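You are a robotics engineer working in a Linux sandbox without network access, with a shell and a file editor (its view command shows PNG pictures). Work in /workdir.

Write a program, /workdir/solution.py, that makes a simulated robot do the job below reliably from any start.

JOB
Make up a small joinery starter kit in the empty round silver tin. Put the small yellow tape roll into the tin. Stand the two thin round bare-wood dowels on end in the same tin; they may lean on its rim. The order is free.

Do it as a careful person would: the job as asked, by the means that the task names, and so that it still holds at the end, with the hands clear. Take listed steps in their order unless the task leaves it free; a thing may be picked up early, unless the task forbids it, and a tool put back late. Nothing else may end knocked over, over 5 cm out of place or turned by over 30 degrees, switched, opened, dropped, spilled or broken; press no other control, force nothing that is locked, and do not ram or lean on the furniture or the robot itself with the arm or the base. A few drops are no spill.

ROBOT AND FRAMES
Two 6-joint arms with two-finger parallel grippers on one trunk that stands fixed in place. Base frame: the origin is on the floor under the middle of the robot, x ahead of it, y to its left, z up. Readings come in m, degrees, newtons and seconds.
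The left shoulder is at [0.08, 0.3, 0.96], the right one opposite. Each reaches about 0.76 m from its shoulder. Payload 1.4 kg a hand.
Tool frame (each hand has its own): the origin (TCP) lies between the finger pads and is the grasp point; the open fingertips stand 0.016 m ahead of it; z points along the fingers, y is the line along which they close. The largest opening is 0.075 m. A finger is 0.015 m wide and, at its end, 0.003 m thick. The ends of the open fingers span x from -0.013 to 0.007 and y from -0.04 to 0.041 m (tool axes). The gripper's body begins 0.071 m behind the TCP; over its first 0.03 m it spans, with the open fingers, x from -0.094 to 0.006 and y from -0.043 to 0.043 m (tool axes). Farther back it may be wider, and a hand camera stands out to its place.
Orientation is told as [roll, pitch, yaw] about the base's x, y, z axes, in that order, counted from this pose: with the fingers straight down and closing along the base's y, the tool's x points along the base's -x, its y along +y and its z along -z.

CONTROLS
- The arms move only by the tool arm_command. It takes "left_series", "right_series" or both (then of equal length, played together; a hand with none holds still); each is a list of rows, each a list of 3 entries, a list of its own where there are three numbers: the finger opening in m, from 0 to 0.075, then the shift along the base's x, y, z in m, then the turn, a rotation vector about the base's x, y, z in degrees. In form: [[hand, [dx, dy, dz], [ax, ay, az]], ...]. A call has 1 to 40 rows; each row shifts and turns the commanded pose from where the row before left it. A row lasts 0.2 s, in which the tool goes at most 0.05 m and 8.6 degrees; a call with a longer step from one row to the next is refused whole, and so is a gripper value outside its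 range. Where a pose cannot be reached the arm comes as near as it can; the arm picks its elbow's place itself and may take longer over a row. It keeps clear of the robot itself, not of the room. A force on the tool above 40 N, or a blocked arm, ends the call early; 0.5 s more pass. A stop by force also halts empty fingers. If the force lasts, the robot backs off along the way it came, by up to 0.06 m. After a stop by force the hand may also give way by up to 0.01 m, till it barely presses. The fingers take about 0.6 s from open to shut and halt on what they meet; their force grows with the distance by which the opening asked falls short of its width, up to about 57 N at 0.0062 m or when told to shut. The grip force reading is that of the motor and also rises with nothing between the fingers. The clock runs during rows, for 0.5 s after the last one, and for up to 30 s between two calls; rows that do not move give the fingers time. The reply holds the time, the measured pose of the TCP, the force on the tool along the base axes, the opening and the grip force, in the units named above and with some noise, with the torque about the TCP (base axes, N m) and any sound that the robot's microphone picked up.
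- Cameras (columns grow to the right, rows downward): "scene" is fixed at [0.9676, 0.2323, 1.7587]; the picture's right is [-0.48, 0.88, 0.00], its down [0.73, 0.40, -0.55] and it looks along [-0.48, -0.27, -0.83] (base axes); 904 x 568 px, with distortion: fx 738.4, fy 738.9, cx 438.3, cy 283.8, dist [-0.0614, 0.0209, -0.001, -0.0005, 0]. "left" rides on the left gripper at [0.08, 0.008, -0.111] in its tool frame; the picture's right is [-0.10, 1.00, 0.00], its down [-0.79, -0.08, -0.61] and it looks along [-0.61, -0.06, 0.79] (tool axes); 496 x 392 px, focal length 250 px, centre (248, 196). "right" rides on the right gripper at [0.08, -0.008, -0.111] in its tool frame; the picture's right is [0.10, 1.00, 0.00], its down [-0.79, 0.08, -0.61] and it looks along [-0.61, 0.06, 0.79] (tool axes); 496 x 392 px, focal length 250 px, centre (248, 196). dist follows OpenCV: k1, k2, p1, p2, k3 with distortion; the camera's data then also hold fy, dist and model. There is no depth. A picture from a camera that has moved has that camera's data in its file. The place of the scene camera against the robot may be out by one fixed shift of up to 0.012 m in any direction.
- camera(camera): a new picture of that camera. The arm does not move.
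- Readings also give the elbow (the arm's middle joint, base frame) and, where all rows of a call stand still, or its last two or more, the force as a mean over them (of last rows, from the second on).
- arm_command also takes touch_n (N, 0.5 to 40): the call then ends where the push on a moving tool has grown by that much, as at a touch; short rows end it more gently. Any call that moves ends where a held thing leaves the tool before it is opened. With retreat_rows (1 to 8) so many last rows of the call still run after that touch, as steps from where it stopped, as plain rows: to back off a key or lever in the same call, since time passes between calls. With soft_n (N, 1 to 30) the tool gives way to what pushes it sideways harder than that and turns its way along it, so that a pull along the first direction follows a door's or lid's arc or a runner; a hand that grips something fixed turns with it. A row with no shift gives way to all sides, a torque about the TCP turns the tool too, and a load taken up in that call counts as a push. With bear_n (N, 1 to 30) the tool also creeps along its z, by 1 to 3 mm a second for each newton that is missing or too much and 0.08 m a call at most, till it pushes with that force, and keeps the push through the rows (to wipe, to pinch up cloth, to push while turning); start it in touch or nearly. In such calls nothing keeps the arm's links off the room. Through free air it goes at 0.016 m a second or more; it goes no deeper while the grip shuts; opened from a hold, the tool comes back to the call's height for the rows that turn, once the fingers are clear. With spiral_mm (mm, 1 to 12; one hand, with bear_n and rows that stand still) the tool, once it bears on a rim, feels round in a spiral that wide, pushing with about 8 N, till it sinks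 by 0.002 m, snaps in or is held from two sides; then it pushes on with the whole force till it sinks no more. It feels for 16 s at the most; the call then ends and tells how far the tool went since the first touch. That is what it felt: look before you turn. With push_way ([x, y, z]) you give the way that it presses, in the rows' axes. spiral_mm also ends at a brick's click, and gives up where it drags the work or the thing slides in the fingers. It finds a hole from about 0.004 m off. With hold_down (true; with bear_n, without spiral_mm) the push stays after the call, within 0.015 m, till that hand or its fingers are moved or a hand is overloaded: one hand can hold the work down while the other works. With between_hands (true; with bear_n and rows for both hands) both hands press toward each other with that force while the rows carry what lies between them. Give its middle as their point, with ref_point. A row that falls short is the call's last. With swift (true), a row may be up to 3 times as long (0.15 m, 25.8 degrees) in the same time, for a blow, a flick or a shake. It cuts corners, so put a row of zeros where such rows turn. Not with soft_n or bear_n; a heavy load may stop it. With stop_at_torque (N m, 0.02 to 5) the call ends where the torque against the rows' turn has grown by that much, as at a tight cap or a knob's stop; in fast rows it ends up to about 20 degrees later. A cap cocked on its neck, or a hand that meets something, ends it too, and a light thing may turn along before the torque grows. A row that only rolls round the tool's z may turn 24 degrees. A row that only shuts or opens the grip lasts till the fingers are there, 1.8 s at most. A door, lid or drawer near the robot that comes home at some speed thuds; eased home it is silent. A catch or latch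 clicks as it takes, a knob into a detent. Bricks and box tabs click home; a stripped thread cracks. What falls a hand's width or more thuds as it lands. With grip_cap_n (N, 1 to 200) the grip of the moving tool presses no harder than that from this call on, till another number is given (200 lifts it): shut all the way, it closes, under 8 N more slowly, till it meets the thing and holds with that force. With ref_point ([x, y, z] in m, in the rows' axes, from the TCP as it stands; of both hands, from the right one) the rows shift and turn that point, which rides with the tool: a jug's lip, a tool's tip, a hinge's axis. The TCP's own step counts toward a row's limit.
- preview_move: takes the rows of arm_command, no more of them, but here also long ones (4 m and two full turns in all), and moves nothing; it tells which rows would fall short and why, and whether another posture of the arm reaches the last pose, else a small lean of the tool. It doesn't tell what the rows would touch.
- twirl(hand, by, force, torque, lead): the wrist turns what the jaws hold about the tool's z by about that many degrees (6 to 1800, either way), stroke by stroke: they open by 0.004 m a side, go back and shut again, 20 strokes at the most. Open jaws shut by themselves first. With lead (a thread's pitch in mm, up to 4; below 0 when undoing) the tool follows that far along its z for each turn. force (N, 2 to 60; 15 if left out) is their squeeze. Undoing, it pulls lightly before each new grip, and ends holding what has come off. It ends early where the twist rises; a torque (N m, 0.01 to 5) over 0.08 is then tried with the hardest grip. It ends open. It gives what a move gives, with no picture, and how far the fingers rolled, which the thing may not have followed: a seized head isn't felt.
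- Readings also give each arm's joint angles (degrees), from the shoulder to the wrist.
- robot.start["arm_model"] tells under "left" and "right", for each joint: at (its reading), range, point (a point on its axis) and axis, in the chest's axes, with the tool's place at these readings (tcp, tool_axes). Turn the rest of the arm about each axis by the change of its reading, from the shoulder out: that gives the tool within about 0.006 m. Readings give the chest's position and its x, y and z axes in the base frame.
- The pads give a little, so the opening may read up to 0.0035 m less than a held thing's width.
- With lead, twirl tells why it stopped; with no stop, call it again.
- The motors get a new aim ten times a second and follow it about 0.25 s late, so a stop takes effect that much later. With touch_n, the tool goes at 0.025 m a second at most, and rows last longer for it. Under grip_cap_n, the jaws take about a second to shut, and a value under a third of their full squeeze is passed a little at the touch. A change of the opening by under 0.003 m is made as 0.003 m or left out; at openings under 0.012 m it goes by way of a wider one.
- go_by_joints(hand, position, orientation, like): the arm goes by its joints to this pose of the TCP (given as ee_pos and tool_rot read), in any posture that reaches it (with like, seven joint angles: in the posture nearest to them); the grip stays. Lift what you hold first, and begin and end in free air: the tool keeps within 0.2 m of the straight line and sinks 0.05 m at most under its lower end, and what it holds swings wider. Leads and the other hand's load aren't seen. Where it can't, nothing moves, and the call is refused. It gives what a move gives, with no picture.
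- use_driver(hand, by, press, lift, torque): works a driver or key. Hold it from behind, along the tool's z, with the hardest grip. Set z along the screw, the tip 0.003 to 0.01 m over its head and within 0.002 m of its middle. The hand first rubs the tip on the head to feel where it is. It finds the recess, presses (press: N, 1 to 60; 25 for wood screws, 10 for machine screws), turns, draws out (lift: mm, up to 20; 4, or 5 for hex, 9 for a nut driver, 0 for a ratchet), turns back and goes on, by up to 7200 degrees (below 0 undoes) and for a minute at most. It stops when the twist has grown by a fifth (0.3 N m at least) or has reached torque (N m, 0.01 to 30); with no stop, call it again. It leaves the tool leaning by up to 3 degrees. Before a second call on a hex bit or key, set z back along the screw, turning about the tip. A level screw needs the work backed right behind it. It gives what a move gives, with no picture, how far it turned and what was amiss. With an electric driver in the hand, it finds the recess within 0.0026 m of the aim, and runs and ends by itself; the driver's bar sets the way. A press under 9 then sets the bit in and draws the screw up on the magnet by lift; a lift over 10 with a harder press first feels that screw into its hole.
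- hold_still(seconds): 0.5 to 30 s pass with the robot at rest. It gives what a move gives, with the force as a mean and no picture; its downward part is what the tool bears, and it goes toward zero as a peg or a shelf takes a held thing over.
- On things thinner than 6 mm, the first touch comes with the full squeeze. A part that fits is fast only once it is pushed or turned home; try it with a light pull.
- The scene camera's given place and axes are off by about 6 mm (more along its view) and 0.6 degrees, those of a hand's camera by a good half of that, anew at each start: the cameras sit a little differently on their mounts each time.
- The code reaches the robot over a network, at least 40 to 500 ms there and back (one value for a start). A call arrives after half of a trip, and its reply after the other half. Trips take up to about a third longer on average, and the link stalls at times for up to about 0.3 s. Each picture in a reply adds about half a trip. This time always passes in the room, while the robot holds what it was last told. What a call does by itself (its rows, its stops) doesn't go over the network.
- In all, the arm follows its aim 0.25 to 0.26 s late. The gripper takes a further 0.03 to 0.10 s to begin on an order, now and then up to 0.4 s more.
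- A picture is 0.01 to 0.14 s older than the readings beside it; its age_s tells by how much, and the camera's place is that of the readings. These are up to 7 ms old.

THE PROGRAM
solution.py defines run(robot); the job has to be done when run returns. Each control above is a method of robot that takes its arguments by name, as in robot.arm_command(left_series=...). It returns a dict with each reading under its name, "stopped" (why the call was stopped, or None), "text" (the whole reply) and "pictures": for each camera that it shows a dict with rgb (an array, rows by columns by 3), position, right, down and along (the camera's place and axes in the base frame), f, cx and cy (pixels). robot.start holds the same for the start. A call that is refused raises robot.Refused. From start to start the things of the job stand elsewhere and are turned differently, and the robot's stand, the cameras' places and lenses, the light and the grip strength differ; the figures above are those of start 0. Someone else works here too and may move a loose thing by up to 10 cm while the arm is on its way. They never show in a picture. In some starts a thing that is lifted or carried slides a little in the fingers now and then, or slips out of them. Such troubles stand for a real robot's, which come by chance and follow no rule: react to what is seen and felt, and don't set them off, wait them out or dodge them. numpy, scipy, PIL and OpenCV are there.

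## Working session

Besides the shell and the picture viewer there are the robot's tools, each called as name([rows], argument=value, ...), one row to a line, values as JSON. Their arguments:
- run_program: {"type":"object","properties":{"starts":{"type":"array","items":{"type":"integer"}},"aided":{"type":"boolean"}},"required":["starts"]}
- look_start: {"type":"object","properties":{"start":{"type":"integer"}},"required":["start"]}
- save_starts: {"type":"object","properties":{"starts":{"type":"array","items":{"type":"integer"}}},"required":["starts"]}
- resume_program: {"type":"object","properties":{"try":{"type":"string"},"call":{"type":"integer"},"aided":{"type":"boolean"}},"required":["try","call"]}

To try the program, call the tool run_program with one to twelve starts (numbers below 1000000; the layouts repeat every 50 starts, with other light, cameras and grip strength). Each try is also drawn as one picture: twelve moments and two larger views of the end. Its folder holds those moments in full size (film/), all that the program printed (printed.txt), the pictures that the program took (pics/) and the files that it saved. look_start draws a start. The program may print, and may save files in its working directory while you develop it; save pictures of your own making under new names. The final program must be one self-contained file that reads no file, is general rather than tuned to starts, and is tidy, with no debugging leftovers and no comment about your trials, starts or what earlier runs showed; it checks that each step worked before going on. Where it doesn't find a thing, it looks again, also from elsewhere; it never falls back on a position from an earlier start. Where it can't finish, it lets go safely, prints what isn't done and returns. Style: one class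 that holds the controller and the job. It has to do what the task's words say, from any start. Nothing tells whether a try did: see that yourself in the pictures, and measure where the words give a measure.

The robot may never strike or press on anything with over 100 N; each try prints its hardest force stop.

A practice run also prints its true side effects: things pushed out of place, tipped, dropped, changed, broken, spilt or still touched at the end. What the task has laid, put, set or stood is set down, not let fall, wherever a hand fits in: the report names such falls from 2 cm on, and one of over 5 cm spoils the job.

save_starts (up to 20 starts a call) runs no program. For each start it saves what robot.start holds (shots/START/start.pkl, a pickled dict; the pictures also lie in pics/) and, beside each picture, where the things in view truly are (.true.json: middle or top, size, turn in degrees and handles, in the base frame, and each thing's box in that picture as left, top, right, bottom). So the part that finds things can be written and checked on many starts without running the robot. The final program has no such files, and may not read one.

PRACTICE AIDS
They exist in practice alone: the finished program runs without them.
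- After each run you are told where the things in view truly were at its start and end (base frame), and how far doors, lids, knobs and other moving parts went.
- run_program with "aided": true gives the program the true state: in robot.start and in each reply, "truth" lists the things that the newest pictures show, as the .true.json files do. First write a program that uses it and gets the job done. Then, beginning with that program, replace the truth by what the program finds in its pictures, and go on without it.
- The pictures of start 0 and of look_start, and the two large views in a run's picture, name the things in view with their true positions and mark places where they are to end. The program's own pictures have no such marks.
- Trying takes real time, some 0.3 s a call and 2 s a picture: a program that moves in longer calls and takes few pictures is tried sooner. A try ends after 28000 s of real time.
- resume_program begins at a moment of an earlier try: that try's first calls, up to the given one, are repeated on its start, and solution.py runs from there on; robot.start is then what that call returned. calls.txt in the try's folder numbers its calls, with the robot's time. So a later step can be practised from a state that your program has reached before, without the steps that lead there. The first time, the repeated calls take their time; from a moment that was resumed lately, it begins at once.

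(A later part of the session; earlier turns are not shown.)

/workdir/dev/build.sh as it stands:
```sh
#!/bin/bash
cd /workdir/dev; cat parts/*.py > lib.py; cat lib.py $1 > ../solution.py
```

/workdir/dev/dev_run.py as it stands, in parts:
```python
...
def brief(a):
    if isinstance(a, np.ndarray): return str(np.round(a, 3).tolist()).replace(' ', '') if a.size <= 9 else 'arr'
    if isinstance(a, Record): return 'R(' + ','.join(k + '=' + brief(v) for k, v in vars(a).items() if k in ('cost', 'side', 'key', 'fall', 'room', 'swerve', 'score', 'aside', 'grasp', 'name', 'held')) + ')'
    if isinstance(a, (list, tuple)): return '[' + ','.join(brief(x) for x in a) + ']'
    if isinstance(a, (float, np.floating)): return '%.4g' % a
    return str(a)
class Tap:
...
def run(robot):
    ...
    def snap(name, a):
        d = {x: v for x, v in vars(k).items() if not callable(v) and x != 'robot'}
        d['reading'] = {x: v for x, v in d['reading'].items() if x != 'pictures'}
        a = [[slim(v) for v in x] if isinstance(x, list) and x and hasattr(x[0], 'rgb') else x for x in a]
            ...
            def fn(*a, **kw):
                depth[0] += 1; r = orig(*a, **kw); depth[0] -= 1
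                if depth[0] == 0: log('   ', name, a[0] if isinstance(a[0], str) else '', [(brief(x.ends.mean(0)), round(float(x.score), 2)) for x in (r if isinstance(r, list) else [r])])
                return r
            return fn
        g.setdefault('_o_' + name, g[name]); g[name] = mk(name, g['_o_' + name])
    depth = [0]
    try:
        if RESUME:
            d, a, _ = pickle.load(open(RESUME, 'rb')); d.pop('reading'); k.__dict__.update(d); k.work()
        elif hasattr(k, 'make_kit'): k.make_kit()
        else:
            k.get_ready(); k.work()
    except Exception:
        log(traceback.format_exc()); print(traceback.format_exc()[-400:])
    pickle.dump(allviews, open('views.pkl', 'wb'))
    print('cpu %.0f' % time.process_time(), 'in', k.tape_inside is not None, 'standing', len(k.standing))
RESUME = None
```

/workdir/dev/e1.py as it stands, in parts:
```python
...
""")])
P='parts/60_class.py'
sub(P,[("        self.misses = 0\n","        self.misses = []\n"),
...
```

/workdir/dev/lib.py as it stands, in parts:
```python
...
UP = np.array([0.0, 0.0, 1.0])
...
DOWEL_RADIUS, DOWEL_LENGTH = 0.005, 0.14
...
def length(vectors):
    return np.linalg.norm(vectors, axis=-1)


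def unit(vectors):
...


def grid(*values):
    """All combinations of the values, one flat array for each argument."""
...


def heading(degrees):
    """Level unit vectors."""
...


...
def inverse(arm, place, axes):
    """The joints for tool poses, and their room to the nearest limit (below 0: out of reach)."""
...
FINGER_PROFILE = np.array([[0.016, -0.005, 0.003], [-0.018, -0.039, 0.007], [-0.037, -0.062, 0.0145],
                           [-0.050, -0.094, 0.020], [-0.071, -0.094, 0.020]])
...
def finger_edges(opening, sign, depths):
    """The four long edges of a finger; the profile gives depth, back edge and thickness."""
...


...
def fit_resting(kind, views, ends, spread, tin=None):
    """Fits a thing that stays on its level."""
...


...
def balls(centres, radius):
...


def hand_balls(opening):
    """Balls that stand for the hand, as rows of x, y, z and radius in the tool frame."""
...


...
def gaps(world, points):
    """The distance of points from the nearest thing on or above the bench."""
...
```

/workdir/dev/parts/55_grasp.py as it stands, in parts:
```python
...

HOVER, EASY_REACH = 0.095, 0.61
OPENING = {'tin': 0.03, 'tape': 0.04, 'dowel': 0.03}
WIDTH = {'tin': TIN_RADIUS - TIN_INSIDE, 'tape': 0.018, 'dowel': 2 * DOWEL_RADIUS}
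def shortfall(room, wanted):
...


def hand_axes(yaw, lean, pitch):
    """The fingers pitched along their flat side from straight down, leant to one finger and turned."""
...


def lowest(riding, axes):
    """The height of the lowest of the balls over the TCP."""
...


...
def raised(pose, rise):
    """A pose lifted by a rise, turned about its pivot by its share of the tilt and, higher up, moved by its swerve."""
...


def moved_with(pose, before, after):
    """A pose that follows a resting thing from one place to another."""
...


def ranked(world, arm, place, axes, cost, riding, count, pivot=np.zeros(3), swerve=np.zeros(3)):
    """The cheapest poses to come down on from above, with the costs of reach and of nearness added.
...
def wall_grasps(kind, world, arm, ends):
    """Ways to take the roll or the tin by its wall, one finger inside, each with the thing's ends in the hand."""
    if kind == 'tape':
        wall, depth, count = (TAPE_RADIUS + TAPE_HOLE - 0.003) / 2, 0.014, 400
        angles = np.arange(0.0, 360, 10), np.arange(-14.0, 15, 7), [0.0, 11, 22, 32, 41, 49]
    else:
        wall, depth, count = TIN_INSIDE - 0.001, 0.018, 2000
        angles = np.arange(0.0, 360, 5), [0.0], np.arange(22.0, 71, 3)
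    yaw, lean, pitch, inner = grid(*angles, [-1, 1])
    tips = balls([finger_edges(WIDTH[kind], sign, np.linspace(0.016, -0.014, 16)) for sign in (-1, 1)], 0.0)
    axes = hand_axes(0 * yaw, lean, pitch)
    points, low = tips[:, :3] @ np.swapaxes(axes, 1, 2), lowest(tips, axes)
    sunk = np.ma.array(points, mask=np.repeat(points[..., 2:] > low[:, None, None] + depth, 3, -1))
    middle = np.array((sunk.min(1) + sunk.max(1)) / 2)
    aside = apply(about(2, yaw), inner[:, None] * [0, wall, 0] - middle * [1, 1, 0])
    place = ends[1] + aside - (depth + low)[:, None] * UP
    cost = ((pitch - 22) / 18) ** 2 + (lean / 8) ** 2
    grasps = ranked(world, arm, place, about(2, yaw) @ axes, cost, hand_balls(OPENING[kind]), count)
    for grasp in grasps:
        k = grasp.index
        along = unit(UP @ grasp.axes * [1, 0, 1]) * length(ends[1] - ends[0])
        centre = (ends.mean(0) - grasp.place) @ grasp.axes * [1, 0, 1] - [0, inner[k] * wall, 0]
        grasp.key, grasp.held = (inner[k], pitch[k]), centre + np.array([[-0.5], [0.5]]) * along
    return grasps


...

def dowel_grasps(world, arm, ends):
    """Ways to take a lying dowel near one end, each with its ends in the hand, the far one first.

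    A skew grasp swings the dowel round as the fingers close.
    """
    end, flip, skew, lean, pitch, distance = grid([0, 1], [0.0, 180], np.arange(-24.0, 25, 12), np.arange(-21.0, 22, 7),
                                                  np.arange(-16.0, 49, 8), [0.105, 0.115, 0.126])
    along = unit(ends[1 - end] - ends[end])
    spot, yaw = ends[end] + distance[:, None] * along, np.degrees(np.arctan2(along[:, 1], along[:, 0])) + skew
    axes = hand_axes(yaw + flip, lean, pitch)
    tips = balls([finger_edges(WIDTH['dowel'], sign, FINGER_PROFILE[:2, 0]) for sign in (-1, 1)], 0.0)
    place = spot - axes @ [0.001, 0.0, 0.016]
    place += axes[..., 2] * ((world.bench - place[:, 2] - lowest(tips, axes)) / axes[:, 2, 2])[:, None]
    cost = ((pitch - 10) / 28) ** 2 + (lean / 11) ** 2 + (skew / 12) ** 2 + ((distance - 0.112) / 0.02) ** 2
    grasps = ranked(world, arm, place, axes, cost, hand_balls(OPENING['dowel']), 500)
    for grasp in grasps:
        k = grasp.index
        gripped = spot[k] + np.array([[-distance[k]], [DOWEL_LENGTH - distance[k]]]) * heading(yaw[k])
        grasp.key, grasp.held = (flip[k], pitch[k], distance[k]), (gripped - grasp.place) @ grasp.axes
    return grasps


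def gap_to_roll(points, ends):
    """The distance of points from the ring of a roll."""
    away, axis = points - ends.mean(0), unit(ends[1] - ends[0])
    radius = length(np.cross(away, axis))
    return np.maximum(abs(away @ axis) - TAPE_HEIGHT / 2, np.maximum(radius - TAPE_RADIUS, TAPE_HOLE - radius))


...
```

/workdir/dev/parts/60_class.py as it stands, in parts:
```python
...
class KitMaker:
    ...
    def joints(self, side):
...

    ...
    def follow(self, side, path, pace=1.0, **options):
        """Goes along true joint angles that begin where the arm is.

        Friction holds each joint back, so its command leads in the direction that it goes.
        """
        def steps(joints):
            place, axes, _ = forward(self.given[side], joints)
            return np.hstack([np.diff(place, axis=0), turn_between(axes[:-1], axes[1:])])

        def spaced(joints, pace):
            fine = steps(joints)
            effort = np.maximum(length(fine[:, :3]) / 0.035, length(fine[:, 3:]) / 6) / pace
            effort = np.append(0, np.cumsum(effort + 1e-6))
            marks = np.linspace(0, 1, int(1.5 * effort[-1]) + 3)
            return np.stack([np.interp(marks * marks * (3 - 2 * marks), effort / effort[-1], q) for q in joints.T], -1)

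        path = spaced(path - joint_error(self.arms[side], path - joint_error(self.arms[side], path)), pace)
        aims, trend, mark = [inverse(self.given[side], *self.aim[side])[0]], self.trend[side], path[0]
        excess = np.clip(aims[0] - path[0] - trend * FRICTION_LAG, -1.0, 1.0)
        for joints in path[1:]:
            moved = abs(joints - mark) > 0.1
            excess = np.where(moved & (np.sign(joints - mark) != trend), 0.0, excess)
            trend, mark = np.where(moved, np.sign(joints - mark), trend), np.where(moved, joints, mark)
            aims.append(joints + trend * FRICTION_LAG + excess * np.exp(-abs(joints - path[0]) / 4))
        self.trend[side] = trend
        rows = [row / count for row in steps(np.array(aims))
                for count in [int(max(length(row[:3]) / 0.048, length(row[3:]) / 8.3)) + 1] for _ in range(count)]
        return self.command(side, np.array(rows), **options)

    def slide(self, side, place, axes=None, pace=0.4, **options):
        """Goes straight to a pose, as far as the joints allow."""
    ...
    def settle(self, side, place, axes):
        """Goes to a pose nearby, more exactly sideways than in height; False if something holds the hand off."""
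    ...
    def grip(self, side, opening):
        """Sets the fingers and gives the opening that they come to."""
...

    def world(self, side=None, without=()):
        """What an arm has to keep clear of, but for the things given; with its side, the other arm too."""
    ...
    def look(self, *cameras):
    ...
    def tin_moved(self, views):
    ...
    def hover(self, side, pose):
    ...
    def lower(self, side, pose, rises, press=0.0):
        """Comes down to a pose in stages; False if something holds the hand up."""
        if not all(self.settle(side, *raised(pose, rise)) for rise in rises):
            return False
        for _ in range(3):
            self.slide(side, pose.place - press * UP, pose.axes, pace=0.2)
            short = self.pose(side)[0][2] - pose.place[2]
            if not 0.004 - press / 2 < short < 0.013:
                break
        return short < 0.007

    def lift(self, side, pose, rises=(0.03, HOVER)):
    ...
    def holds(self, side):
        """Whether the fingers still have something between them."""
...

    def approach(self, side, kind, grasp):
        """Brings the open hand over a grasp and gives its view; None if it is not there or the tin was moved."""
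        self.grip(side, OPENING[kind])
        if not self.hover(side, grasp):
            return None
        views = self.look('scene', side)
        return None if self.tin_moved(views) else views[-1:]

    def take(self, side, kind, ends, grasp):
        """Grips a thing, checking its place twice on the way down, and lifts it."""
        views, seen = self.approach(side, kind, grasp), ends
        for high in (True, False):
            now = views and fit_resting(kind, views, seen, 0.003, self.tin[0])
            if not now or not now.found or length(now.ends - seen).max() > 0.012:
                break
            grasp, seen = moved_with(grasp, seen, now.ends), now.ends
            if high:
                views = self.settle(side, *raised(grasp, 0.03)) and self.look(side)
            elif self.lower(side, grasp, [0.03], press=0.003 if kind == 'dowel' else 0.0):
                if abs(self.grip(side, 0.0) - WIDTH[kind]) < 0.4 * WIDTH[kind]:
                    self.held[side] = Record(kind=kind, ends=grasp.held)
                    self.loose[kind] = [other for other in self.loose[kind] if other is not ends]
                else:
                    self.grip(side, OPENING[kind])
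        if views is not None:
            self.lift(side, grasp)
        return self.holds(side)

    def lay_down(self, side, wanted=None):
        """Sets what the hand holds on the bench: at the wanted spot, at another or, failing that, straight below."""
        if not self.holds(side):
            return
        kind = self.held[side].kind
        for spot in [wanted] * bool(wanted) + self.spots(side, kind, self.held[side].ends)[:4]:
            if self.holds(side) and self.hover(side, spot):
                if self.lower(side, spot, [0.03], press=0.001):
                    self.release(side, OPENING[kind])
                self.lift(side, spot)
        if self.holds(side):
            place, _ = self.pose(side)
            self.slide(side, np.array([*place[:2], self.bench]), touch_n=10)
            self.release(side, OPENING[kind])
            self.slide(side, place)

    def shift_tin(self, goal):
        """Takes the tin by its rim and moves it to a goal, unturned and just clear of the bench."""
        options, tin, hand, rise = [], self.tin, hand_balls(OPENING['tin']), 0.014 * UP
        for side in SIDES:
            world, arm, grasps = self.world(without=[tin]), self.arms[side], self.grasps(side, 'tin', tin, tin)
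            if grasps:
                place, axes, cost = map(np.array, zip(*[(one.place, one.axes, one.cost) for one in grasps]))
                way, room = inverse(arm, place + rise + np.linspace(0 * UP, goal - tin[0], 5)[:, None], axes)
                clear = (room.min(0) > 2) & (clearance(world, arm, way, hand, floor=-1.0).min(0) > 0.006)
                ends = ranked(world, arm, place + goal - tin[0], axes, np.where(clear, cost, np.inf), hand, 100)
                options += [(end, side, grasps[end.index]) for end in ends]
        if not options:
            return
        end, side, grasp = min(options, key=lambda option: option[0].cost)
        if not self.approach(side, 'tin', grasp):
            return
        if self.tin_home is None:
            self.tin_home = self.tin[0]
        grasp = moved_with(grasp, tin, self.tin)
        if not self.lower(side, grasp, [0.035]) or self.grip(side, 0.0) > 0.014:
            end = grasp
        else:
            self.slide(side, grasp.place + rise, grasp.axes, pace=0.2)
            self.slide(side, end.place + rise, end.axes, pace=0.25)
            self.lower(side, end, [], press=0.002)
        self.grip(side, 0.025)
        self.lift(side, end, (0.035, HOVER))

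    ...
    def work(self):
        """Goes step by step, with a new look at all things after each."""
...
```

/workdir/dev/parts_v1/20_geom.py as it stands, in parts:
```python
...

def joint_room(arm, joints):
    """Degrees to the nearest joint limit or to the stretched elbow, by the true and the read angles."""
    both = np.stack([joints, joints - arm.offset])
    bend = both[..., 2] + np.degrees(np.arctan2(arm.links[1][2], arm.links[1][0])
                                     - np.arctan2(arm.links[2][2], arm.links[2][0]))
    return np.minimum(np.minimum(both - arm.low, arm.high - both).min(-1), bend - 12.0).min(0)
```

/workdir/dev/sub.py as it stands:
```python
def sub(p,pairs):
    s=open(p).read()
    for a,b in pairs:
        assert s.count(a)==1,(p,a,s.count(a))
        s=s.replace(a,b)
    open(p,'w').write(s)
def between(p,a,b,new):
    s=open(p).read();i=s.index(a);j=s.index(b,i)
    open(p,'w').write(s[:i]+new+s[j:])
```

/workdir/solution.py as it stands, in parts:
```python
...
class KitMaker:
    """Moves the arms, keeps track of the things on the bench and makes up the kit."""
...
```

```bash
cd /workdir/dev; cp -r parts parts_v2; python3 - <<'E'
from sub import *
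between('parts/55_grasp.py','def dowel_grasps','def gap_to_roll','''def dowel_grasps(world, arm, ends):
    """Ways to take a lying dowel near one end, each with its ends in the hand, the far one first.

    A skew grasp needs a wider opening and swings the dowel round as the fingers close. A leaning one lands on
    its lower finger, aims a little past the dowel so that the upper finger gets behind it, and sinks as it closes.
    """
    end, flip, skew, lean, pitch, distance = grid([0, 1], [0.0, 180], np.arange(-36.0, 37, 12), np.arange(-28.0, 29, 7),
                                                  np.arange(-16.0, 49, 8), [0.105, 0.115, 0.126])
    along = unit(ends[1 - end] - ends[end])
    yaw, opening = np.degrees(np.arctan2(along[:, 1], along[:, 0])) + skew, OPENING['dowel'] + 0.0005 * abs(skew)
    axes = hand_axes(yaw + flip, lean, pitch)
    spot = ends[end] + distance[:, None] * along + 0.01 * axes[:, 2, 1:2] * axes[..., 1] * [1, 1, 0]
    tips = balls([finger_edges(WIDTH['dowel'], sign, FINGER_PROFILE[:2, 0]) for sign in (-1, 1)], 0.0)
    place = spot - axes @ [0.001, 0.0, 0.016]
    place += axes[..., 2] * ((world.bench - place[:, 2] - lowest(tips, axes)) / axes[:, 2, 2])[:, None]
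    sink = (opening - WIDTH['dowel']) / 2 * abs(axes[:, 2, 1])
    gripped = spot[:, None] + (np.linspace(0, DOWEL_LENGTH, 5) - distance[:, None])[..., None] * heading(yaw)[:, None]
    cost = (((pitch - 10) / 28) ** 2 + (lean / 11) ** 2 + (skew / 14) ** 2 + ((distance - 0.112) / 0.02) ** 2
            + abs(skew) / 6 * shortfall(gaps(world, gripped).min(-1).clip(0), 0.015))
    grasps = ranked(world, arm, place + sink[:, None] * UP, axes, cost, hand_balls(OPENING['dowel'] + 0.006), 500)
    for grasp in grasps:
        k = grasp.index
        grasp.key, grasp.held = (flip[k], pitch[k], distance[k]), (gripped[k, [0, -1]] - place[k]) @ grasp.axes
        grasp.opening, grasp.press = opening[k], 0.003 + sink[k]
    return grasps


''')
sub('parts/55_grasp.py',[('''        grasp.key, grasp.held = (inner[k], pitch[k]), centre + np.array([[-0.5], [0.5]]) * along
''','''        grasp.key, grasp.held = (inner[k], pitch[k]), centre + np.array([[-0.5], [0.5]]) * along
        grasp.opening, grasp.press = OPENING[kind], 0.0
''')])
sub('parts/60_class.py',[
("if not 0.004 - press / 2 < short < 0.013:","if not (0.003 if press else 0.004) < short < 0.013:"),
('''    def approach(self, side, kind, grasp):
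        """Brings the open hand over a grasp and gives its view; None if it is not there or the tin was moved."""
        self.grip(side, OPENING[kind])
        if not self.hover(side, grasp):
            return None
        views = self.look('scene', side)
        return None if self.tin_moved(views) else views[-1:]
''','''    def approach(self, side, grasp):
        """Brings the open hand over a grasp and looks; gives no views if it is not there or the tin was moved."""
        self.grip(side, grasp.opening)
        if not self.hover(side, grasp):
            return []
        views = self.look(side, 'scene')
        return [] if self.tin_moved(views) else views

    def confirm(self, kind, ends, views):
        """The ends of a thing by the first view that shows it about where it was, or None."""
        for view in views:
            now = fit_resting(kind, [view], ends, 0.003, self.tin[0])
            if now.found and length(now.ends - ends).max() < 0.012:
                return now.ends
        return None
'''),
("if not self.approach(side, 'tin', grasp):","if not self.approach(side, grasp):"),
])
between('parts/60_class.py','    def take(','    def lay_down','''    def take(self, side, kind, ends, grasp):
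        """Grips a thing, checking its place twice on the way down, and lifts it."""
        high = self.confirm(kind, ends, self.approach(side, grasp))
        if high is None:
            return False
        grasp = moved_with(grasp, ends, high)
        low = self.confirm(kind, high, self.look(side, 'scene')) if self.settle(side, *raised(grasp, 0.03)) else None
        if low is not None:
            grasp = moved_with(grasp, high, low)
            if self.lower(side, grasp, [0.03], grasp.press):
                if abs(self.grip(side, 0.0) - WIDTH[kind]) < 0.4 * WIDTH[kind]:
                    self.held[side] = Record(kind=kind, ends=grasp.held)
                    self.loose[kind] = [other for other in self.loose[kind] if other is not ends]
                else:
                    self.grip(side, grasp.opening)
        self.lift(side, grasp)
        return self.holds(side)

''')
sub('dev_run.py',[("'name', 'held')","'name', 'held', 'opening', 'press')")])
E
./build.sh dev_run.py; cat > t37.py <<'E'
from st import *
k,a,tr=snap('017_start25','327_plan');k.misses=[]
ends=k.loose['dowel'][0];arm=k.arms['left']
for dx in (-.04,-.02,0,.02,.035,.05):
  for g in k.grasps('left','dowel',ends+[dx,0,0],ends)[:2]:
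    b=[inverse(arm,*raised(g,r))[0][2]+76.2 for r in (0,.03,HOVER)]
    print(dx,round(g.cost,1),g.key,'skew',round((g.opening-.03)/.0005),'lean',np.degrees(np.arcsin(g.axes[2,1])).round(),'bend',np.round(b),g.tilt.any(),g.press)
E
OMP_NUM_THREADS=1 python3 t37.py
```

```text
-0.04 7.5 (np.float64(0.0), np.float64(16.0), np.float64(0.115)) skew 0 lean 28.0 bend [24. 28. 32.] True 0.007694715627858908
-0.04 7.6 (np.float64(0.0), np.float64(16.0), np.float64(0.105)) skew 0 lean 28.0 bend [24. 28. 32.] True 0.007694715627858908
-0.02 9.2 (np.float64(0.0), np.float64(40.0), np.float64(0.115)) skew 12 lean -28.0 bend [25. 29. 33.] True 0.009103130316216578
-0.02 9.3 (np.float64(0.0), np.float64(32.0), np.float64(0.115)) skew 12 lean -28.0 bend [20. 25. 30.] True 0.009103130316216578
0 11.4 (np.float64(0.0), np.float64(40.0), np.float64(0.115)) skew 24 lean -28.0 bend [25. 29. 33.] True 0.010511545004574251
0 11.5 (np.float64(0.0), np.float64(40.0), np.float64(0.115)) skew 24 lean 28.0 bend [24. 29. 33.] True 0.010511545004574251
0.02 15.8 (np.float64(0.0), np.float64(48.0), np.float64(0.115)) skew 36 lean -28.0 bend [33. 36. 40.] True 0.011919959692931924
0.02 15.8 (np.float64(0.0), np.float64(48.0), np.float64(0.115)) skew 36 lean 28.0 bend [32. 36. 39.] True 0.011919959692931924
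0.035 17.2 (np.float64(0.0), np.float64(48.0), np.float64(0.115)) skew 36 lean -28.0 bend [18. 24. 29.] True 0.011919959692931924
0.035 17.5 (np.float64(0.0), np.float64(48.0), np.float64(0.105)) skew 36 lean -28.0 bend [18. 24. 29.] True 0.011919959692931924
```

```bash
cd /workdir/dev; ls ../runs/017_start25/snap | head -30 | tr '\n' ' '; echo "RESUME = '/workdir/runs/017_start25/snap/327_plan.pkl'" >> ../solution.py; tail -2 ../solution.py
```

```text
075_survey.pkl 095_tin_goal.pkl 111_survey.pkl 129_plan.pkl 129_tin_goal.pkl 147_find_in_hand.pkl 147_set_in.pkl 160_survey.pkl 179_look_into_tin.pkl 191_tin_goal.pkl 204_survey.pkl 220_look_into_tin.pkl 230_plan.pkl 230_tin_goal.pkl 238_survey.pkl 255_look_into_tin.pkl 264_plan.pkl 264_tin_goal.pkl 284_find_in_hand.pkl 284_set_in.pkl 295_find_in_hand.pkl 299_survey.pkl 318_look_into_tin.pkl 327_plan.pkl 327_tin_goal.pkl 334_survey.pkl 354_look_into_tin.pkl 364_plan.pkl 364_tin_goal.pkl 377_survey.pkl RESUME = None
RESUME = '/workdir/runs/017_start25/snap/327_plan.pkl'
```

resume_program(try="017_start25", call=327, aided=true)

```text
start 25: the program crashed; ended at 918 s after 0 calls; force stops 0; side effects: none; picture: runs/018_start25/film.png
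truly, at the start (base frame, m): insulating tape middle [0.604, -0.259, 0.889], turned -135.0 degrees; scrap tin middle [0.67, -0.075, 0.918], turned 173.0 degrees; beech dowel middle [0.735, 0.261, 0.885], turned 86.0 degrees; beech dowel middle [0.571, 0.107, 0.885], turned -77.0 degrees; pencil middle [0.595, -0.45, 0.884], turned -90.0 degrees; blast gate middle [0.569, 0.53, 0.64], slid to 0.0 (shut 0.0, open 0.07)
truly, at the end (base frame, m): insulating tape middle [0.672, -0.073, 0.893], turned -164.0 degrees; scrap tin middle [0.672, -0.074, 0.918], turned 179.0 degrees; beech dowel middle [0.735, 0.261, 0.885], turned 86.0 degrees; beech dowel middle [0.69, -0.052, 0.944], turned -129.0 degrees
truly, parts that move: blast gate slides from 0 (shut) to 70 (open) mm: 0 at the start, 0 to 0 on the way, 0 at the end; meter switch slides from 0 (shut) to 12 (open) mm: 0 at the start, 0 to 0 on the way, 0 at the end
Traceback (most recent call last):
  File "solution.py", line 1643, in run
    k = KitMaker(tap)
  File "solution.py", line 1036, in __init__
    camera, (place, axes) = make_view(side, robot.start['pictures'][side]), self.read_pose(side)
                                            ~~~~~~~~~~~~~~~~~~~~~~~^^^^^^
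KeyError: 'left'
```

```bash
cd /workdir/dev; python3 - <<'E'
from sub import *
sub('dev_run.py',[("    k = KitMaker(tap)\n","    if RESUME:\n        k = KitMaker.__new__(KitMaker); k.robot, k.reading = tap, robot.start\n    else: k = KitMaker(tap)\n")])
E
./build.sh dev_run.py; echo "RESUME = '/workdir/runs/017_start25/snap/327_plan.pkl'" >> ../solution.py
```

```text
(no output)
```

resume_program(try="017_start25", call=327, aided=true)

```text
start 25: the program ran to its end; ended at 3121 s after 708 calls; force stops 6, the hardest at 40 N; side effects: none; picture: runs/019_start25/film.png
truly, at the start (base frame, m): insulating tape middle [0.604, -0.259, 0.889], turned -135.0 degrees; scrap tin middle [0.67, -0.075, 0.918], turned 173.0 degrees; beech dowel middle [0.735, 0.261, 0.885], turned 86.0 degrees; beech dowel middle [0.571, 0.107, 0.885], turned -77.0 degrees; pencil middle [0.595, -0.45, 0.884], turned -90.0 degrees; blast gate middle [0.569, 0.53, 0.64], slid to 0.0 (shut 0.0, open 0.07)
truly, at the end (base frame, m): insulating tape middle [0.672, -0.073, 0.893], turned -164.0 degrees; scrap tin middle [0.672, -0.074, 0.918], turned 179.0 degrees; beech dowel middle [0.789, 0.254, 0.885], turned 82.0 degrees; beech dowel middle [0.69, -0.052, 0.944], turned -129.0 degrees
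truly, parts that move: blast gate slides from 0 (shut) to 70 (open) mm: 0 at the start, 0 to 0 on the way, 0 at the end; meter switch slides from 0 (shut) to 12 (open) mm: 0 at the start, 0 to 0 on the way, 0 at the end; sanding disc turns from 0 (shut) to 360 (open) degrees: 0 at the start, 0 to 0 on the way, 0 at the end; fence lock turns from 0 (shut) to 90 (open) degrees: 0 at the start, 0 to 0 on the way, 0 at the end; sander fence slides from 0 (shut) to 60 (open) mm: 0 at the start, 0 to 0 on the way, 0 at the end; sander switch turns from -22 (shut) to 22 (open) degrees: -22 at the start, -22 to -22 on the way, -22 at the end
cpu 206 in True standing 1
```

```bash
cd /workdir/dev; awk '/^> take/{n++} n>=1&&n<=3' ../runs/019_start25/trace.txt | awk '/^> take/{p=1} /^< take/{print;p=0} p' | sed "s/{'stops.*//" | grep -v "^! " | cut -c1-230 | sed 's/tape\[[^]]*\] t[0-9.None]*//; s/tin\[[^]]*\] t[0-9.None]*//' | head -80
```

```text
> take #0 left dowel [[0.719,0.19,0.887],[0.73,0.33,0.887]] R(cost=19.88,swerve=[0.0,0.0,0.0],key=[0,-16,0.126],held=[[0.122,0.0,0.051],[-0.012,-0.0,0.012]],opening=0.048,press=0.01192)
  #1 t923 l 3 [0.1743, 0.5471, 1.0486] F [0.2, 3.2, 1.8] op 0.0477 0.1  
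> hover #1 left R(cost=19.88,swerve=[0.0,0.0,0.0],key=[0,-16,0.126],held=[[0.122,0.0,0.051],[-0.012,-0.0,0.012]],opening=0.048,press=0.01192)
  #2 t931 l 40 [0.7109, 0.2468, 1.0373] F [7.6, -0.3, 2.9] op 0.0477 0.1  
  #3 t933 l 6 [0.7178, 0.203, 1.0311] F [-3.3, 1.0, -0.5] op 0.0477 0.0  
< hover #3 True cpu 0.0
  #4 pic left   dowel[0.735,0.261,0.885] t0 dowel[0.69,-0.052,0.944] t109
  #5 pic scene   dowel[0.735,0.261,0.885] t0 dowel[0.69,-0.052,0.944] t109
> find_tin #5 
    fit_resting tin [('[0.662,-0.077,0.92]', 0.85)]
< find_tin #5 True cpu 0.1
    fit_resting dowel [('[0.729,0.259,0.887]', 0.99)]
  #6 t937 l 9 [0.7215, 0.1978, 0.9543] F [-13.6, 4.2, -2.4] op 0.0477 0.2  
  #7 t938 l 2 [0.7244, 0.2006, 0.961] F [-13.2, 3.1, -2.5] op 0.0477 0.1  
  settled [0.6, 1.2, 2.4] [-0.1 -0.2  0.1]
  #8 pic left   dowel[0.735,0.261,0.885] t0 dowel[0.69,-0.052,0.944] t109
  #9 pic scene   dowel[0.735,0.261,0.885] t0 dowel[0.69,-0.052,0.944] t109
    fit_resting dowel [('[0.736,0.257,0.887]', 0.99)]
> lower #9 left R(cost=19.88,swerve=[0.0,0.0,0.0],key=[0,-16,0.126],held=[[0.122,0.0,0.051],[-0.012,-0.0,0.012]],opening=0.048,press=0.01192) [0.03] 0.01192
  #10 t939 l 2 [0.7247, 0.1995, 0.9585] F [-13.1, 3.3, -2.3] op 0.0477 0.1  
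  #11 t940 l 2 [0.7248, 0.1997, 0.9548] F [-19.0, 4.1, -3.9] op 0.0477 0.1  
  #12 t942 l 2 [0.7168, 0.2016, 0.9259] F [12.5, -3.5, 2.6] op 0.0477 0.0 stopped in row 2 (left hand): the force on the tool passed its limit at 40 N (the readings are from after the stop); the commanded pose is now the measured 
  settled [-15.9, 3.9, -31.2] [1.1 4.8 0.2]
< lower #12 False cpu 0.0
  #13 t943 l 2 [0.7182, 0.2012, 0.9346] F [-5.5, 1.2, -2.2] op 0.0477 0.0  
  #14 t946 l 11 [0.7294, 0.1991, 1.0402] F [-17.4, 3.2, -7.0] op 0.0477 0.2  
< take #14 False cpu 0.3
> take #43 left dowel [[0.719,0.189,0.887],[0.728,0.329,0.887]] R(cost=20.44,swerve=[0.0,0.0,0.0],key=[0,-16,0.126],held=[[0.122,-0.0,0.051],[-0.012,-0.0,0.012]],opening=0.048,press=0.01192)
  #44 t1038 l 3 [0.1768, 0.5493, 1.0699] F [0.4, -0.3, -0.6] op 0.0477 0.0  
> hover #44 left R(cost=20.44,swerve=[0.0,0.0,0.0],key=[0,-16,0.126],held=[[0.122,-0.0,0.051],[-0.012,-0.0,0.012]],opening=0.048,press=0.01192)
  #45 t1045 l 30 [0.7244, 0.3205, 1.0259] F [-12.4, -0.9, -7.5] op 0.0477 0.1  
< hover #45 True cpu 0.0
  #46 pic left   dowel[0.735,0.261,0.885] t0 dowel[0.69,-0.052,0.944] t109
  #47 pic scene   dowel[0.735,0.261,0.885] t0 dowel[0.69,-0.052,0.944] t109
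> find_tin #47 
    fit_resting tin [('[0.662,-0.077,0.92]', 0.85)]
< find_tin #47 True cpu 0.1
    fit_resting dowel [('[0.725,0.261,0.887]', 0.01)]
    fit_resting dowel [('[0.725,0.259,0.887]', 0.98)]
  #48 t1047 l 9 [0.7065, 0.3198, 0.9534] F [-8.4, -1.4, -4.0] op 0.0477 0.1 stopped in row 2 (left hand): the force on the tool passed its limit at 40 N (the readings are from after the stop); the commanded pose is now the measure
  settled [-24.3, -1.9, -3.2] [-2.8  6.6 -1.2]
  #49 t1049 l 6 [0.7329, 0.3215, 0.9659] F [16.6, 1.9, 1.5] op 0.0477 0.1  
  #50 t1052 l 8 [0.73, 0.3215, 1.0243] F [7.5, 0.3, 0.5] op 0.0477 0.0  
< take #50 False cpu 0.2
> take #79 left dowel [[0.72,0.188,0.887],[0.731,0.327,0.887]] R(cost=14.01,swerve=[0.0,0.0,0.0],key=[180,48,0.115],held=[[-0.076,0.0,0.105],[0.018,-0.0,0.001]],opening=0.048,press=0.009809)
  #80 t1158 l 3 [0.1818, 0.5487, 1.059] F [0.8, 0.8, 0.3] op 0.0477 0.1  
> hover #80 left R(cost=14.01,swerve=[0.0,0.0,0.0],key=[180,48,0.115],held=[[-0.076,0.0,0.105],[0.018,-0.0,0.001]],opening=0.048,press=0.009809)
  #81 t1165 l 33 [0.7205, 0.2008, 1.0382] F [-4.4, 1.4, -0.4] op 0.0477 0.0  
< hover #81 True cpu 0.0
  #82 pic left   dowel[0.735,0.261,0.885] t0 dowel[0.69,-0.052,0.944] t109
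  #83 pic scene   dowel[0.735,0.261,0.885] t0 dowel[0.69,-0.052,0.944] t109
> find_tin #83 
    fit_resting tin [('[0.662,-0.077,0.92]', 0.85)]
< find_tin #83 True cpu 0.1
    fit_resting dowel [('[0.728,0.256,0.887]', 1.0)]
  #84 t1168 l 10 [0.7236, 0.1968, 0.9757] F [-4.5, 1.8, -0.3] op 0.0477 0.0  
  settled [5.0, -3.6, 18.3] [-1.  -2.1 -0.9]
  #85 t1170 l 7 [0.7205, 0.1981, 1.0266] F [9.8, -3.3, 1.1] op 0.0477 0.0  
< take #85 False cpu 0.2
```

```bash
cd /workdir/dev; awk '/^> take/{n++} n>=4&&n<=12' ../runs/019_start25/trace.txt | awk '/^> take/{p=1} /^< take/{print;p=0} p' | sed "s/{'stops.*//; s/ (left hand): the force.*/ FORCE/; s/swerve=[^ ]*key/key/; s/held=.*opening/opening/" | grep -v "^! \|hover\|find_tin\|resting tin\|pic left\|^> lower" | sed 's/tape\[[^]]*\] t[0-9.None]*//; s/tin\[[^]]*\] t[0-9.None]*//; s/dowel\[0.69.*//' | cut -c1-170 | head -120
```

```text
> take #113 left dowel [[0.719,0.188,0.887],[0.73,0.328,0.887]] R(cost=11.47,key=[0,40,0.115],opening=0.042,press=0.01051)
  #114 t1271 l 3 [0.1806, 0.5477, 1.0569] F [0.8, 1.4, 1.4] op 0.0417 0.2  
  #115 t1278 l 31 [0.7283, 0.295, 1.0391] F [-8.5, 1.4, -1.6] op 0.0417 0.0  
  #117 pic scene   dowel[0.735,0.261,0.885] t0 
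    fit_resting dowel [('[0.727,0.258,0.887]', 0.73)]
  #118 t1282 l 10 [0.732, 0.2928, 0.9687] F [3.1, 0.0, 2.0] op 0.0417 0.0  
  #119 t1283 l 3 [0.7291, 0.2922, 0.9571] F [1.9, -0.6, 0.6] op 0.0417 0.0  
  settled [0.7, -2.4, -1.5] [-0.3  0.1 -0.6]
  #121 pic scene   dowel[0.735,0.261,0.885] t0 
    fit_resting dowel [('[0.729,0.258,0.887]', 1.0)]
  #122 t1284 l 2 [0.7343, 0.2924, 0.9715] F [-15.0, 1.1, -2.6] op 0.0417 0.1  
  settled [3.9, -2.7, 12.4] [-0.7 -1.4 -0.4]
< lower #122 False cpu 0.0
  #123 t1287 l 7 [0.7317, 0.2931, 1.0304] F [15.6, 0.2, 4.2] op 0.0417 0.0  
< take #123 False cpu 0.2
> take #149 left dowel [[0.72,0.189,0.887],[0.73,0.328,0.887]] R(cost=11.55,key=[0,40,0.115],opening=0.042,press=0.01051)
  #150 t1382 l 3 [0.1795, 0.5475, 1.0577] F [0.1, 0.3, 1.1] op 0.0417 0.0  
  #151 t1391 l 37 [0.7231, 0.2245, 1.0374] F [-11.9, 0.6, -3.7] op 0.0417 0.1  
  #153 pic scene   dowel[0.735,0.261,0.885] t0 
    fit_resting dowel [('[0.733,0.254,0.887]', 0.98)]
  #154 t1392 l 10 [0.7241, 0.2242, 1.056] F [-18.2, 0.5, -5.2] op 0.0417 0.0  {'left hand out of reach, approached as far as the arm can': 'row 1 (row 1: the arm is stret
  settled [-2.7, 4.2, 96.6] [-0.2 -8.  -1.8]
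< take #154 False cpu 0.2
> take #205 left dowel [[0.721,0.189,0.887],[0.731,0.328,0.887]] R(cost=22.4,key=[0,-16,0.126],opening=0.048,press=0.01192)
  #206 t1547 l 3 [0.1793, 0.5472, 1.0672] F [1.3, 0.6, 2.0] op 0.0477 0.0  
  #207 t1555 l 40 [0.7143, 0.2438, 1.0608] F [-0.6, 0.1, 1.8] op 0.0477 0.0  
  #208 t1557 l 6 [0.7222, 0.1982, 1.0492] F [-7.2, 1.3, -2.8] op 0.0477 0.1  
  #210 pic scene   dowel[0.735,0.261,0.885] t0 
    fit_resting dowel [('[0.73,0.257,0.887]', 0.99)]
  #211 t1561 l 11 [0.7222, 0.1927, 0.9678] F [-25.6, 6.4, -8.4] op 0.0477 0.0  
  #212 t1562 l 3 [0.7216, 0.1937, 0.9418] F [4.4, -1.0, -1.4] op 0.0477 0.0  
  #213 t1563 l 4 [0.7144, 0.1941, 0.9298] F [11.9, -2.4, 1.0] op 0.0477 0.1 stopped in row 3 FORCE
  settled [-12.1, -3.5, -27.3] [ 0.2  5.5 -2.2]
  #214 t1565 l 5 [0.728, 0.1976, 0.9873] F [-12.8, 2.0, -3.1] op 0.0477 0.1  
  #215 t1567 l 6 [0.7273, 0.1986, 1.0416] F [12.0, -2.2, 4.7] op 0.0477 0.0  
< take #215 False cpu 0.2
> take #244 left dowel [[0.719,0.19,0.887],[0.73,0.33,0.887]] R(cost=23.28,key=[0,-16,0.115],opening=0.048,press=0.01192)
  #245 t1678 l 3 [0.177, 0.5464, 1.0633] F [-0.3, 0.6, 0.1] op 0.0477 0.2  
  #246 t1686 l 30 [0.7229, 0.3099, 0.9889] F [-10.6, -0.8, -6.5] op 0.0477 0.1 stopped in row 30 (left hand): the arm was blocked; the commanded pose is now the measured 
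< take #246 False cpu 0.0
> take #272 left dowel [[0.719,0.19,0.887],[0.73,0.329,0.887]] R(cost=14.36,key=[180,48,0.105],opening=0.048,press=0.009809)
  #273 t1773 l 3 [0.1777, 0.5467, 1.0478] F [1.0, 0.3, -0.4] op 0.0477 0.0  
  #274 t1780 l 34 [0.7234, 0.308, 1.0257] F [-8.9, -0.4, -1.7] op 0.0477 0.1  
  #276 pic scene   dowel[0.735,0.261,0.885] t0 
    fit_resting dowel [('[0.729,0.259,0.887]', 0.99)]
  #277 t1783 l 9 [0.7286, 0.3078, 0.956] F [-13.0, -0.5, -2.1] op 0.0477 0.1  
  settled [1.1, 0.6, 1.0] [ 0.3  0.6 -0.1]
  #279 pic scene   dowel[0.735,0.261,0.885] t0 
    fit_resting dowel [('[0.738,0.26,0.887]', 0.12)]
    fit_resting dowel [('[0.726,0.259,0.887]', 0.97)]
  #280 t1785 l 2 [0.7233, 0.307, 0.9432] F [14.9, 2.1, 1.1] op 0.0477 0.1  
  #281 t1786 l 3 [0.7267, 0.307, 0.9556] F [13.2, 2.9, 1.9] op 0.0477 0.0  
  settled [2.5, 0.1, 0.7] [-0.   0.8 -0.2]
  #282 t1789 l 10 [0.7255, 0.3063, 0.9228] F [-14.7, -0.9, 1.1] op 0.0477 0.1  
< lower #282 True cpu 0.0
  #283 t1791 l 3 [0.7269, 0.3074, 0.9166] F [-9.3, -1.2, -0.5] op 0.0 41.0  
  #284 t1792 l 3 [0.735, 0.3124, 0.9243] F [-2.3, 0.0, 0.5] op 0.0476 0.1  
  #285 t1794 l 5 [0.7274, 0.3066, 0.9615] F [4.6, 1.5, 2.7] op 0.0477 0.0  
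  #286 t1796 l 8 [0.7227, 0.3077, 1.0157] F [15.0, 0.8, 2.7] op 0.0477 0.0  
< take #286 False cpu 0.3
> take #314 left dowel [[0.729,0.189,0.887],[0.751,0.327,0.887]] R(cost=15.09,key=[0,48,0.115],opening=0.042,press=0.01051)
  #315 t1895 l 3 [0.1771, 0.5464, 1.047] F [2.0, 1.0, 0.2] op 0.0417 0.1  
  #316 t1902 l 32 [0.7402, 0.2915, 1.0275] F [-12.5, 1.0, -2.9] op 0.0417 0.1  
  #318 pic scene   dowel[0.749,0.26,0.885] t96 
    fit_resting dowel [('[0.74,0.257,0.887]', 0.72)]
  #319 t1906 l 9 [0.7427, 0.2901, 0.9683] F [-2.7, 0.0, 1.4] op 0.0417 0.1  
  #320 t1907 l 3 [0.7426, 0.2915, 0.9564] F [-11.5, 1.2, -1.7] op 0.0417 0.0  
  settled [0.3, 0.3, -2.7] [-0.5 -0.1 -0.2]
  #322 pic scene   dowel[0.749,0.26,0.885] t96 
    fit_resting dowel [('[0.738,0.258,0.887]', 0.97)]
  #323 t1908 l 2 [0.7396, 0.2915, 0.9483] F [16.5, -1.6, 0.7] op 0.0417 0.1  
  #324 t1910 l 3 [0.741, 0.292, 0.9605] F [6.2, -0.3, -0.6] op 0.0417 0.1  
  settled [0.8, 0.2, 1.2] [-0.  -0.5 -0.3]
  #325 t1913 l 11 [0.7417, 0.2916, 0.9249] F [-8.4, 1.0, 0.2] op 0.0417 0.0  
< lower #325 True cpu 0.0
  #326 t1914 l 3 [0.7421, 0.2911, 0.9226] F [-3.9, 0.5, 0.0] op 0.0 42.5  
  #327 t1916 l 3 [0.7436, 0.2904, 0.9255] F [-8.3, 0.5, 0.2] op 0.042 0.0  
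  #328 t1917 l 5 [0.741, 0.2907, 0.9541] F [8.6, -1.3, -0.1] op 0.042 0.1  
  #329 t1920 l 9 [0.7395, 0.2915, 1.0224] F [8.6, -1.3, 0.6] op 0.042 0.2  
< take #329 False cpu 0.2
> take #356 left dowel [[0.727,0.189,0.887],[0.749,0.327,0.887]] R(cost=15.7,key=[180,48,0.115],opening=0.042,press=0.01051)
  #357 t2015 l 3 [0.1782, 0.5458, 1.047] F [0.6, 1.8, 0.3] op 0.042 0.2  
  #358 t2023 l 34 [0.7261, 0.2016, 1.0286] F [-8.2, 3.0, -1.7] op 0.042 0.0  
  #360 pic scene   dowel[0.748,0.26,0.885] t82 
    fit_resting dowel [('[0.741,0.256,0.887]', 0.99)]
  #361 t2026 l 9 [0.729, 0.1969, 0.9625] F [-15.0, 4.8, -2.6] op 0.042 0.1  
  settled [0.7, -1.6, 4.2] [-0.2 -1.3 -0.2]
  #363 pic scene   dowel[0.748,0.26,0.885] t82 
    fit_resting dowel [('[0.741,0.254,0.887]', 0.96)]
  #364 t2028 l 2 [0.7278, 0.1967, 0.9448] F [14.2, -5.3, 1.1] op 0.042 0.0  
  #365 t2029 l 3 [0.7283, 0.1951, 0.9664] F [13.7, -3.5, 0.9] op 0.042 0.0  
  #366 t2030 l 2 [0.7285, 0.1961, 0.9662] F [8.2, -2.2, 1.8] op 0.042 0.1  
  settled [1.0, -1.5, 7.8] [-0.3 -0.8 -0.2]
  #367 t2033 l 12 [0.7298, 0.196, 0.925] F [-3.5, 0.0, 1.1] op 0.0419 0.1  
< lower #367 True cpu 0.0
  #368 t2035 l 3 [0.7297, 0.1966, 0.9225] F [-5.4, 1.3, 1.4] op 0.0 45.6  
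  #369 t2036 l 3 [0.7328, 0.1953, 0.9256] F [8.3, -2.3, 3.8] op 0.042 0.0  
  #370 t2038 l 5 [0.7249, 0.1964, 0.9444] F [8.1, -1.8, 0.5] op 0.042 0.0  
  #371 t2041 l 10 [0.7273, 0.1985, 1.0176] F [5.7, -1.5, 0.7] op 0.042 0.0  
< take #371 False cpu 0.3
> take #399 left dowel [[0.726,0.189,0.887],[0.746,0.328,0.887]] R(cost=18.35,key=[180,48,0.115],opening=0.042,press=0.01051)
  #400 t2146 l 3 [0.1772, 0.547, 1.0462] F [0.8, 1.3, 0.3] op 0.042 0.0  
  #401 t2153 l 34 [0.7261, 0.2022, 1.0297] F [-12.4, 3.4, -3.5] op 0.042 0.1  
  #403 pic scene   dowel[0.746,0.261,0.885] t62 
    fit_resting dowel [('[0.738,0.256,0.887]', 0.99)]
  #404 t2156 l 9 [0.7283, 0.1955, 0.9612] F [-4.1, 0.5, 0.8] op 0.042 0.0  
  #405 t2158 l 3 [0.7273, 0.1951, 0.9568] F [-10.8, 2.9, -1.7] op 0.042 0.1  
  #406 t2159 l 2 [0.7268, 0.1967, 0.9529] F [-6.1, 1.6, -1.3] op 0.042 0.2  
  settled [0.8, -1.6, -5.1] [ 0.1  0.1 -0.5]
  #408 pic scene   dowel[0.746,0.261,0.885] t62 
    fit_resting dowel [('[0.739,0.256,0.887]', 0.97)]
  #409 t2161 l 2 [0.7273, 0.1985, 0.9614] F [-3.2, 0.4, -2.5] op 0.042 0.0  
  settled [1.0, -0.4, 3.2] [-0.5 -0.2 -0.4]
  #410 t2163 l 11 [0.7282, 0.1995, 0.925] F [-1.6, -0.2, 2.0] op 0.042 0.0  
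< lower #410 True cpu 0.0
  #411 t2165 l 3 [0.7294, 0.1998, 0.9259] F [-10.7, 2.5, -0.6] op 0.0 46.1  
  #412 t2167 l 3 [0.7332, 0.197, 0.9257] F [-5.0, 1.0, -1.3] op 0.042 0.1  
  #413 t2168 l 5 [0.7247, 0.1983, 0.9474] F [15.3, -3.7, 1.5] op 0.0421 0.0  
  #414 t2171 l 10 [0.7252, 0.2008, 1.0156] F [0.4, 0.3, -1.6] op 0.0421 0.0  
< take #414 False cpu 0.2
```

```bash
cd /workdir/dev; python3 - <<'E'
from sub import *
between('parts/20_geom.py','def joint_room','@@END' ,'') if False else None
sub('parts/20_geom.py',[('''def joint_room(arm, joints):
    """Degrees to the nearest joint limit or to the stretched elbow, by the true and the read angles."""
    both = np.stack([joints, joints - arm.offset])
    bend = both[..., 2] + np.degrees(np.arctan2(arm.links[1][2], arm.links[1][0])
                                     - np.arctan2(arm.links[2][2], arm.links[2][0]))
    return np.minimum(np.minimum(both - arm.low, arm.high - both).min(-1), bend - 12.0).min(0)
''','''def elbow_bend(arm, joints):
    """Degrees from the stretched elbow."""
    upper, fore = np.degrees(np.arctan2(arm.links[1:3, 2], arm.links[1:3, 0]))
    return joints[..., 2] + upper - fore


def joint_room(arm, joints):
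    """Degrees to the nearest joint limit or to the end of the reach, by the true and the read angles."""
    both = np.stack([joints, joints - arm.offset])
    return np.minimum(np.minimum(both - arm.low, arm.high - both).min(-1), elbow_bend(arm, both) - 12.0).min(0)
''')])
sub('parts/60_class.py',[
('''        Friction holds each joint back, so its command leads in the direction that it goes.
''','''        Friction holds each joint back, so its command leads in the direction that it goes.
        A nearly stretched elbow is moved slowly, as its torque then reads as a great force.
'''),
('''            effort = np.maximum(length(fine[:, :3]) / 0.035, length(fine[:, 3:]) / 6) / pace
''','''            bend = np.maximum(elbow_bend(self.given[side], joints), 15.0)
            effort = np.max([length(fine[:, :3]) / 0.035, length(fine[:, 3:]) / 6,
                             abs(np.diff(bend)) / (bend[1:] / 18) ** 3], axis=0) / pace
'''),
('''            if self.lower(side, grasp, [0.03], grasp.press):
''','''            if self.lower(side, grasp, [0.03], grasp.press):
                if grasp.sink > 0.003:
                    self.grip(side, NARROW)
                    self.slide(side, grasp.place - (grasp.sink + 0.004) * UP, grasp.axes, pace=0.2)
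'''),
])
sub('parts/55_grasp.py',[
("        grasp.opening, grasp.press = opening[k], 0.003 + sink[k]\n","        grasp.opening, grasp.press, grasp.sink = opening[k], 0.003 + sink[k] / 2, sink[k]\n"),
("        grasp.opening, grasp.press = OPENING[kind], 0.0\n","        grasp.opening, grasp.press, grasp.sink = OPENING[kind], 0.0, 0.0\n"),
("OPENING['dowel'] + 0.0005 * abs(skew)","OPENING['dowel'] + 0.0003 * abs(skew)"),
("HOVER, EASY_REACH = 0.095, 0.61","HOVER, EASY_REACH, NARROW = 0.095, 0.61, 0.019"),
("np.arange(-36.0, 37, 12), np.arange(-28.0, 29, 7)","np.arange(-48.0, 49, 12), np.arange(-28.0, 29, 7)"),
('''    grasps = ranked(world, arm, place + sink''','''    beyond = inverse(arm, place + 0.01 * unit((place - arm.base) * [1, 1, 0]), axes)[0]
    cost += 50 * shortfall(elbow_bend(arm, beyond), 40)
    grasps = ranked(world, arm, place + sink'''),
])
sub('dev_run.py',[("'opening', 'press')","'opening', 'sink')"),("k.__dict__.update(d); k.work()","k.__dict__.update(d); (TEST or KitMaker.work)(k)"),("RESUME = None","RESUME = TEST = None")])
s=open('t37.py').read().replace("/.0005","/.0003").replace("g.press","round(g.sink,4)").replace("g.key","np.array(g.key)").replace("(-.04,-.02,0,.02,.035,.05)","(-.08,-.06,-.04,-.02,0,.02,.035,.05)");open('t37.py','w').write(s)
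E
./build.sh dev_run.py; OMP_NUM_THREADS=1 python3 t37.py
```

```text
-0.08 5.6 [ 0.    32.     0.115] skew 12 lean -21.0 bend [43. 45. 46.] True 0.0042
-0.08 5.7 [ 0.    32.     0.115] skew 12 lean 21.0 bend [43. 45. 46.] True 0.0042
-0.06 8.0 [ 0.    24.     0.115] skew 12 lean 28.0 bend [45. 47. 49.] True 0.0055
-0.06 8.0 [ 0.    24.     0.115] skew 12 lean -28.0 bend [45. 47. 49.] True 0.0055
-0.04 9.5 [ 0.    48.     0.115] skew 24 lean -21.0 bend [44. 46. 48.] True 0.0049
-0.04 9.7 [ 0.    48.     0.115] skew 24 lean 21.0 bend [42. 45. 47.] True 0.0049
-0.02 11.8 [ 0.    40.     0.115] skew 24 lean -28.0 bend [40. 43. 46.] True 0.0064
-0.02 12.0 [ 0.    40.     0.115] skew 24 lean 28.0 bend [40. 43. 45.] True 0.0064
0 16.5 [180.     48.      0.105] skew 36 lean -28.0 bend [41. 44. 47.] True 0.0072
0 16.6 [ 0.    48.     0.115] skew 36 lean -28.0 bend [46. 41. 19.] False 0.0072
0.02 21.6 [ 0.    48.     0.115] skew 36 lean -28.0 bend [33. 37. 40.] True 0.0072
0.02 21.9 [ 0.    48.     0.115] skew 48 lean 28.0 bend [40. 43. 46.] True 0.0081
0.035 32.1 [ 0.    48.     0.115] skew 48 lean 28.0 bend [29. 33. 37.] True 0.0081
0.035 32.3 [ 0.    48.     0.105] skew 48 lean 28.0 bend [29. 33. 37.] True 0.0081
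```

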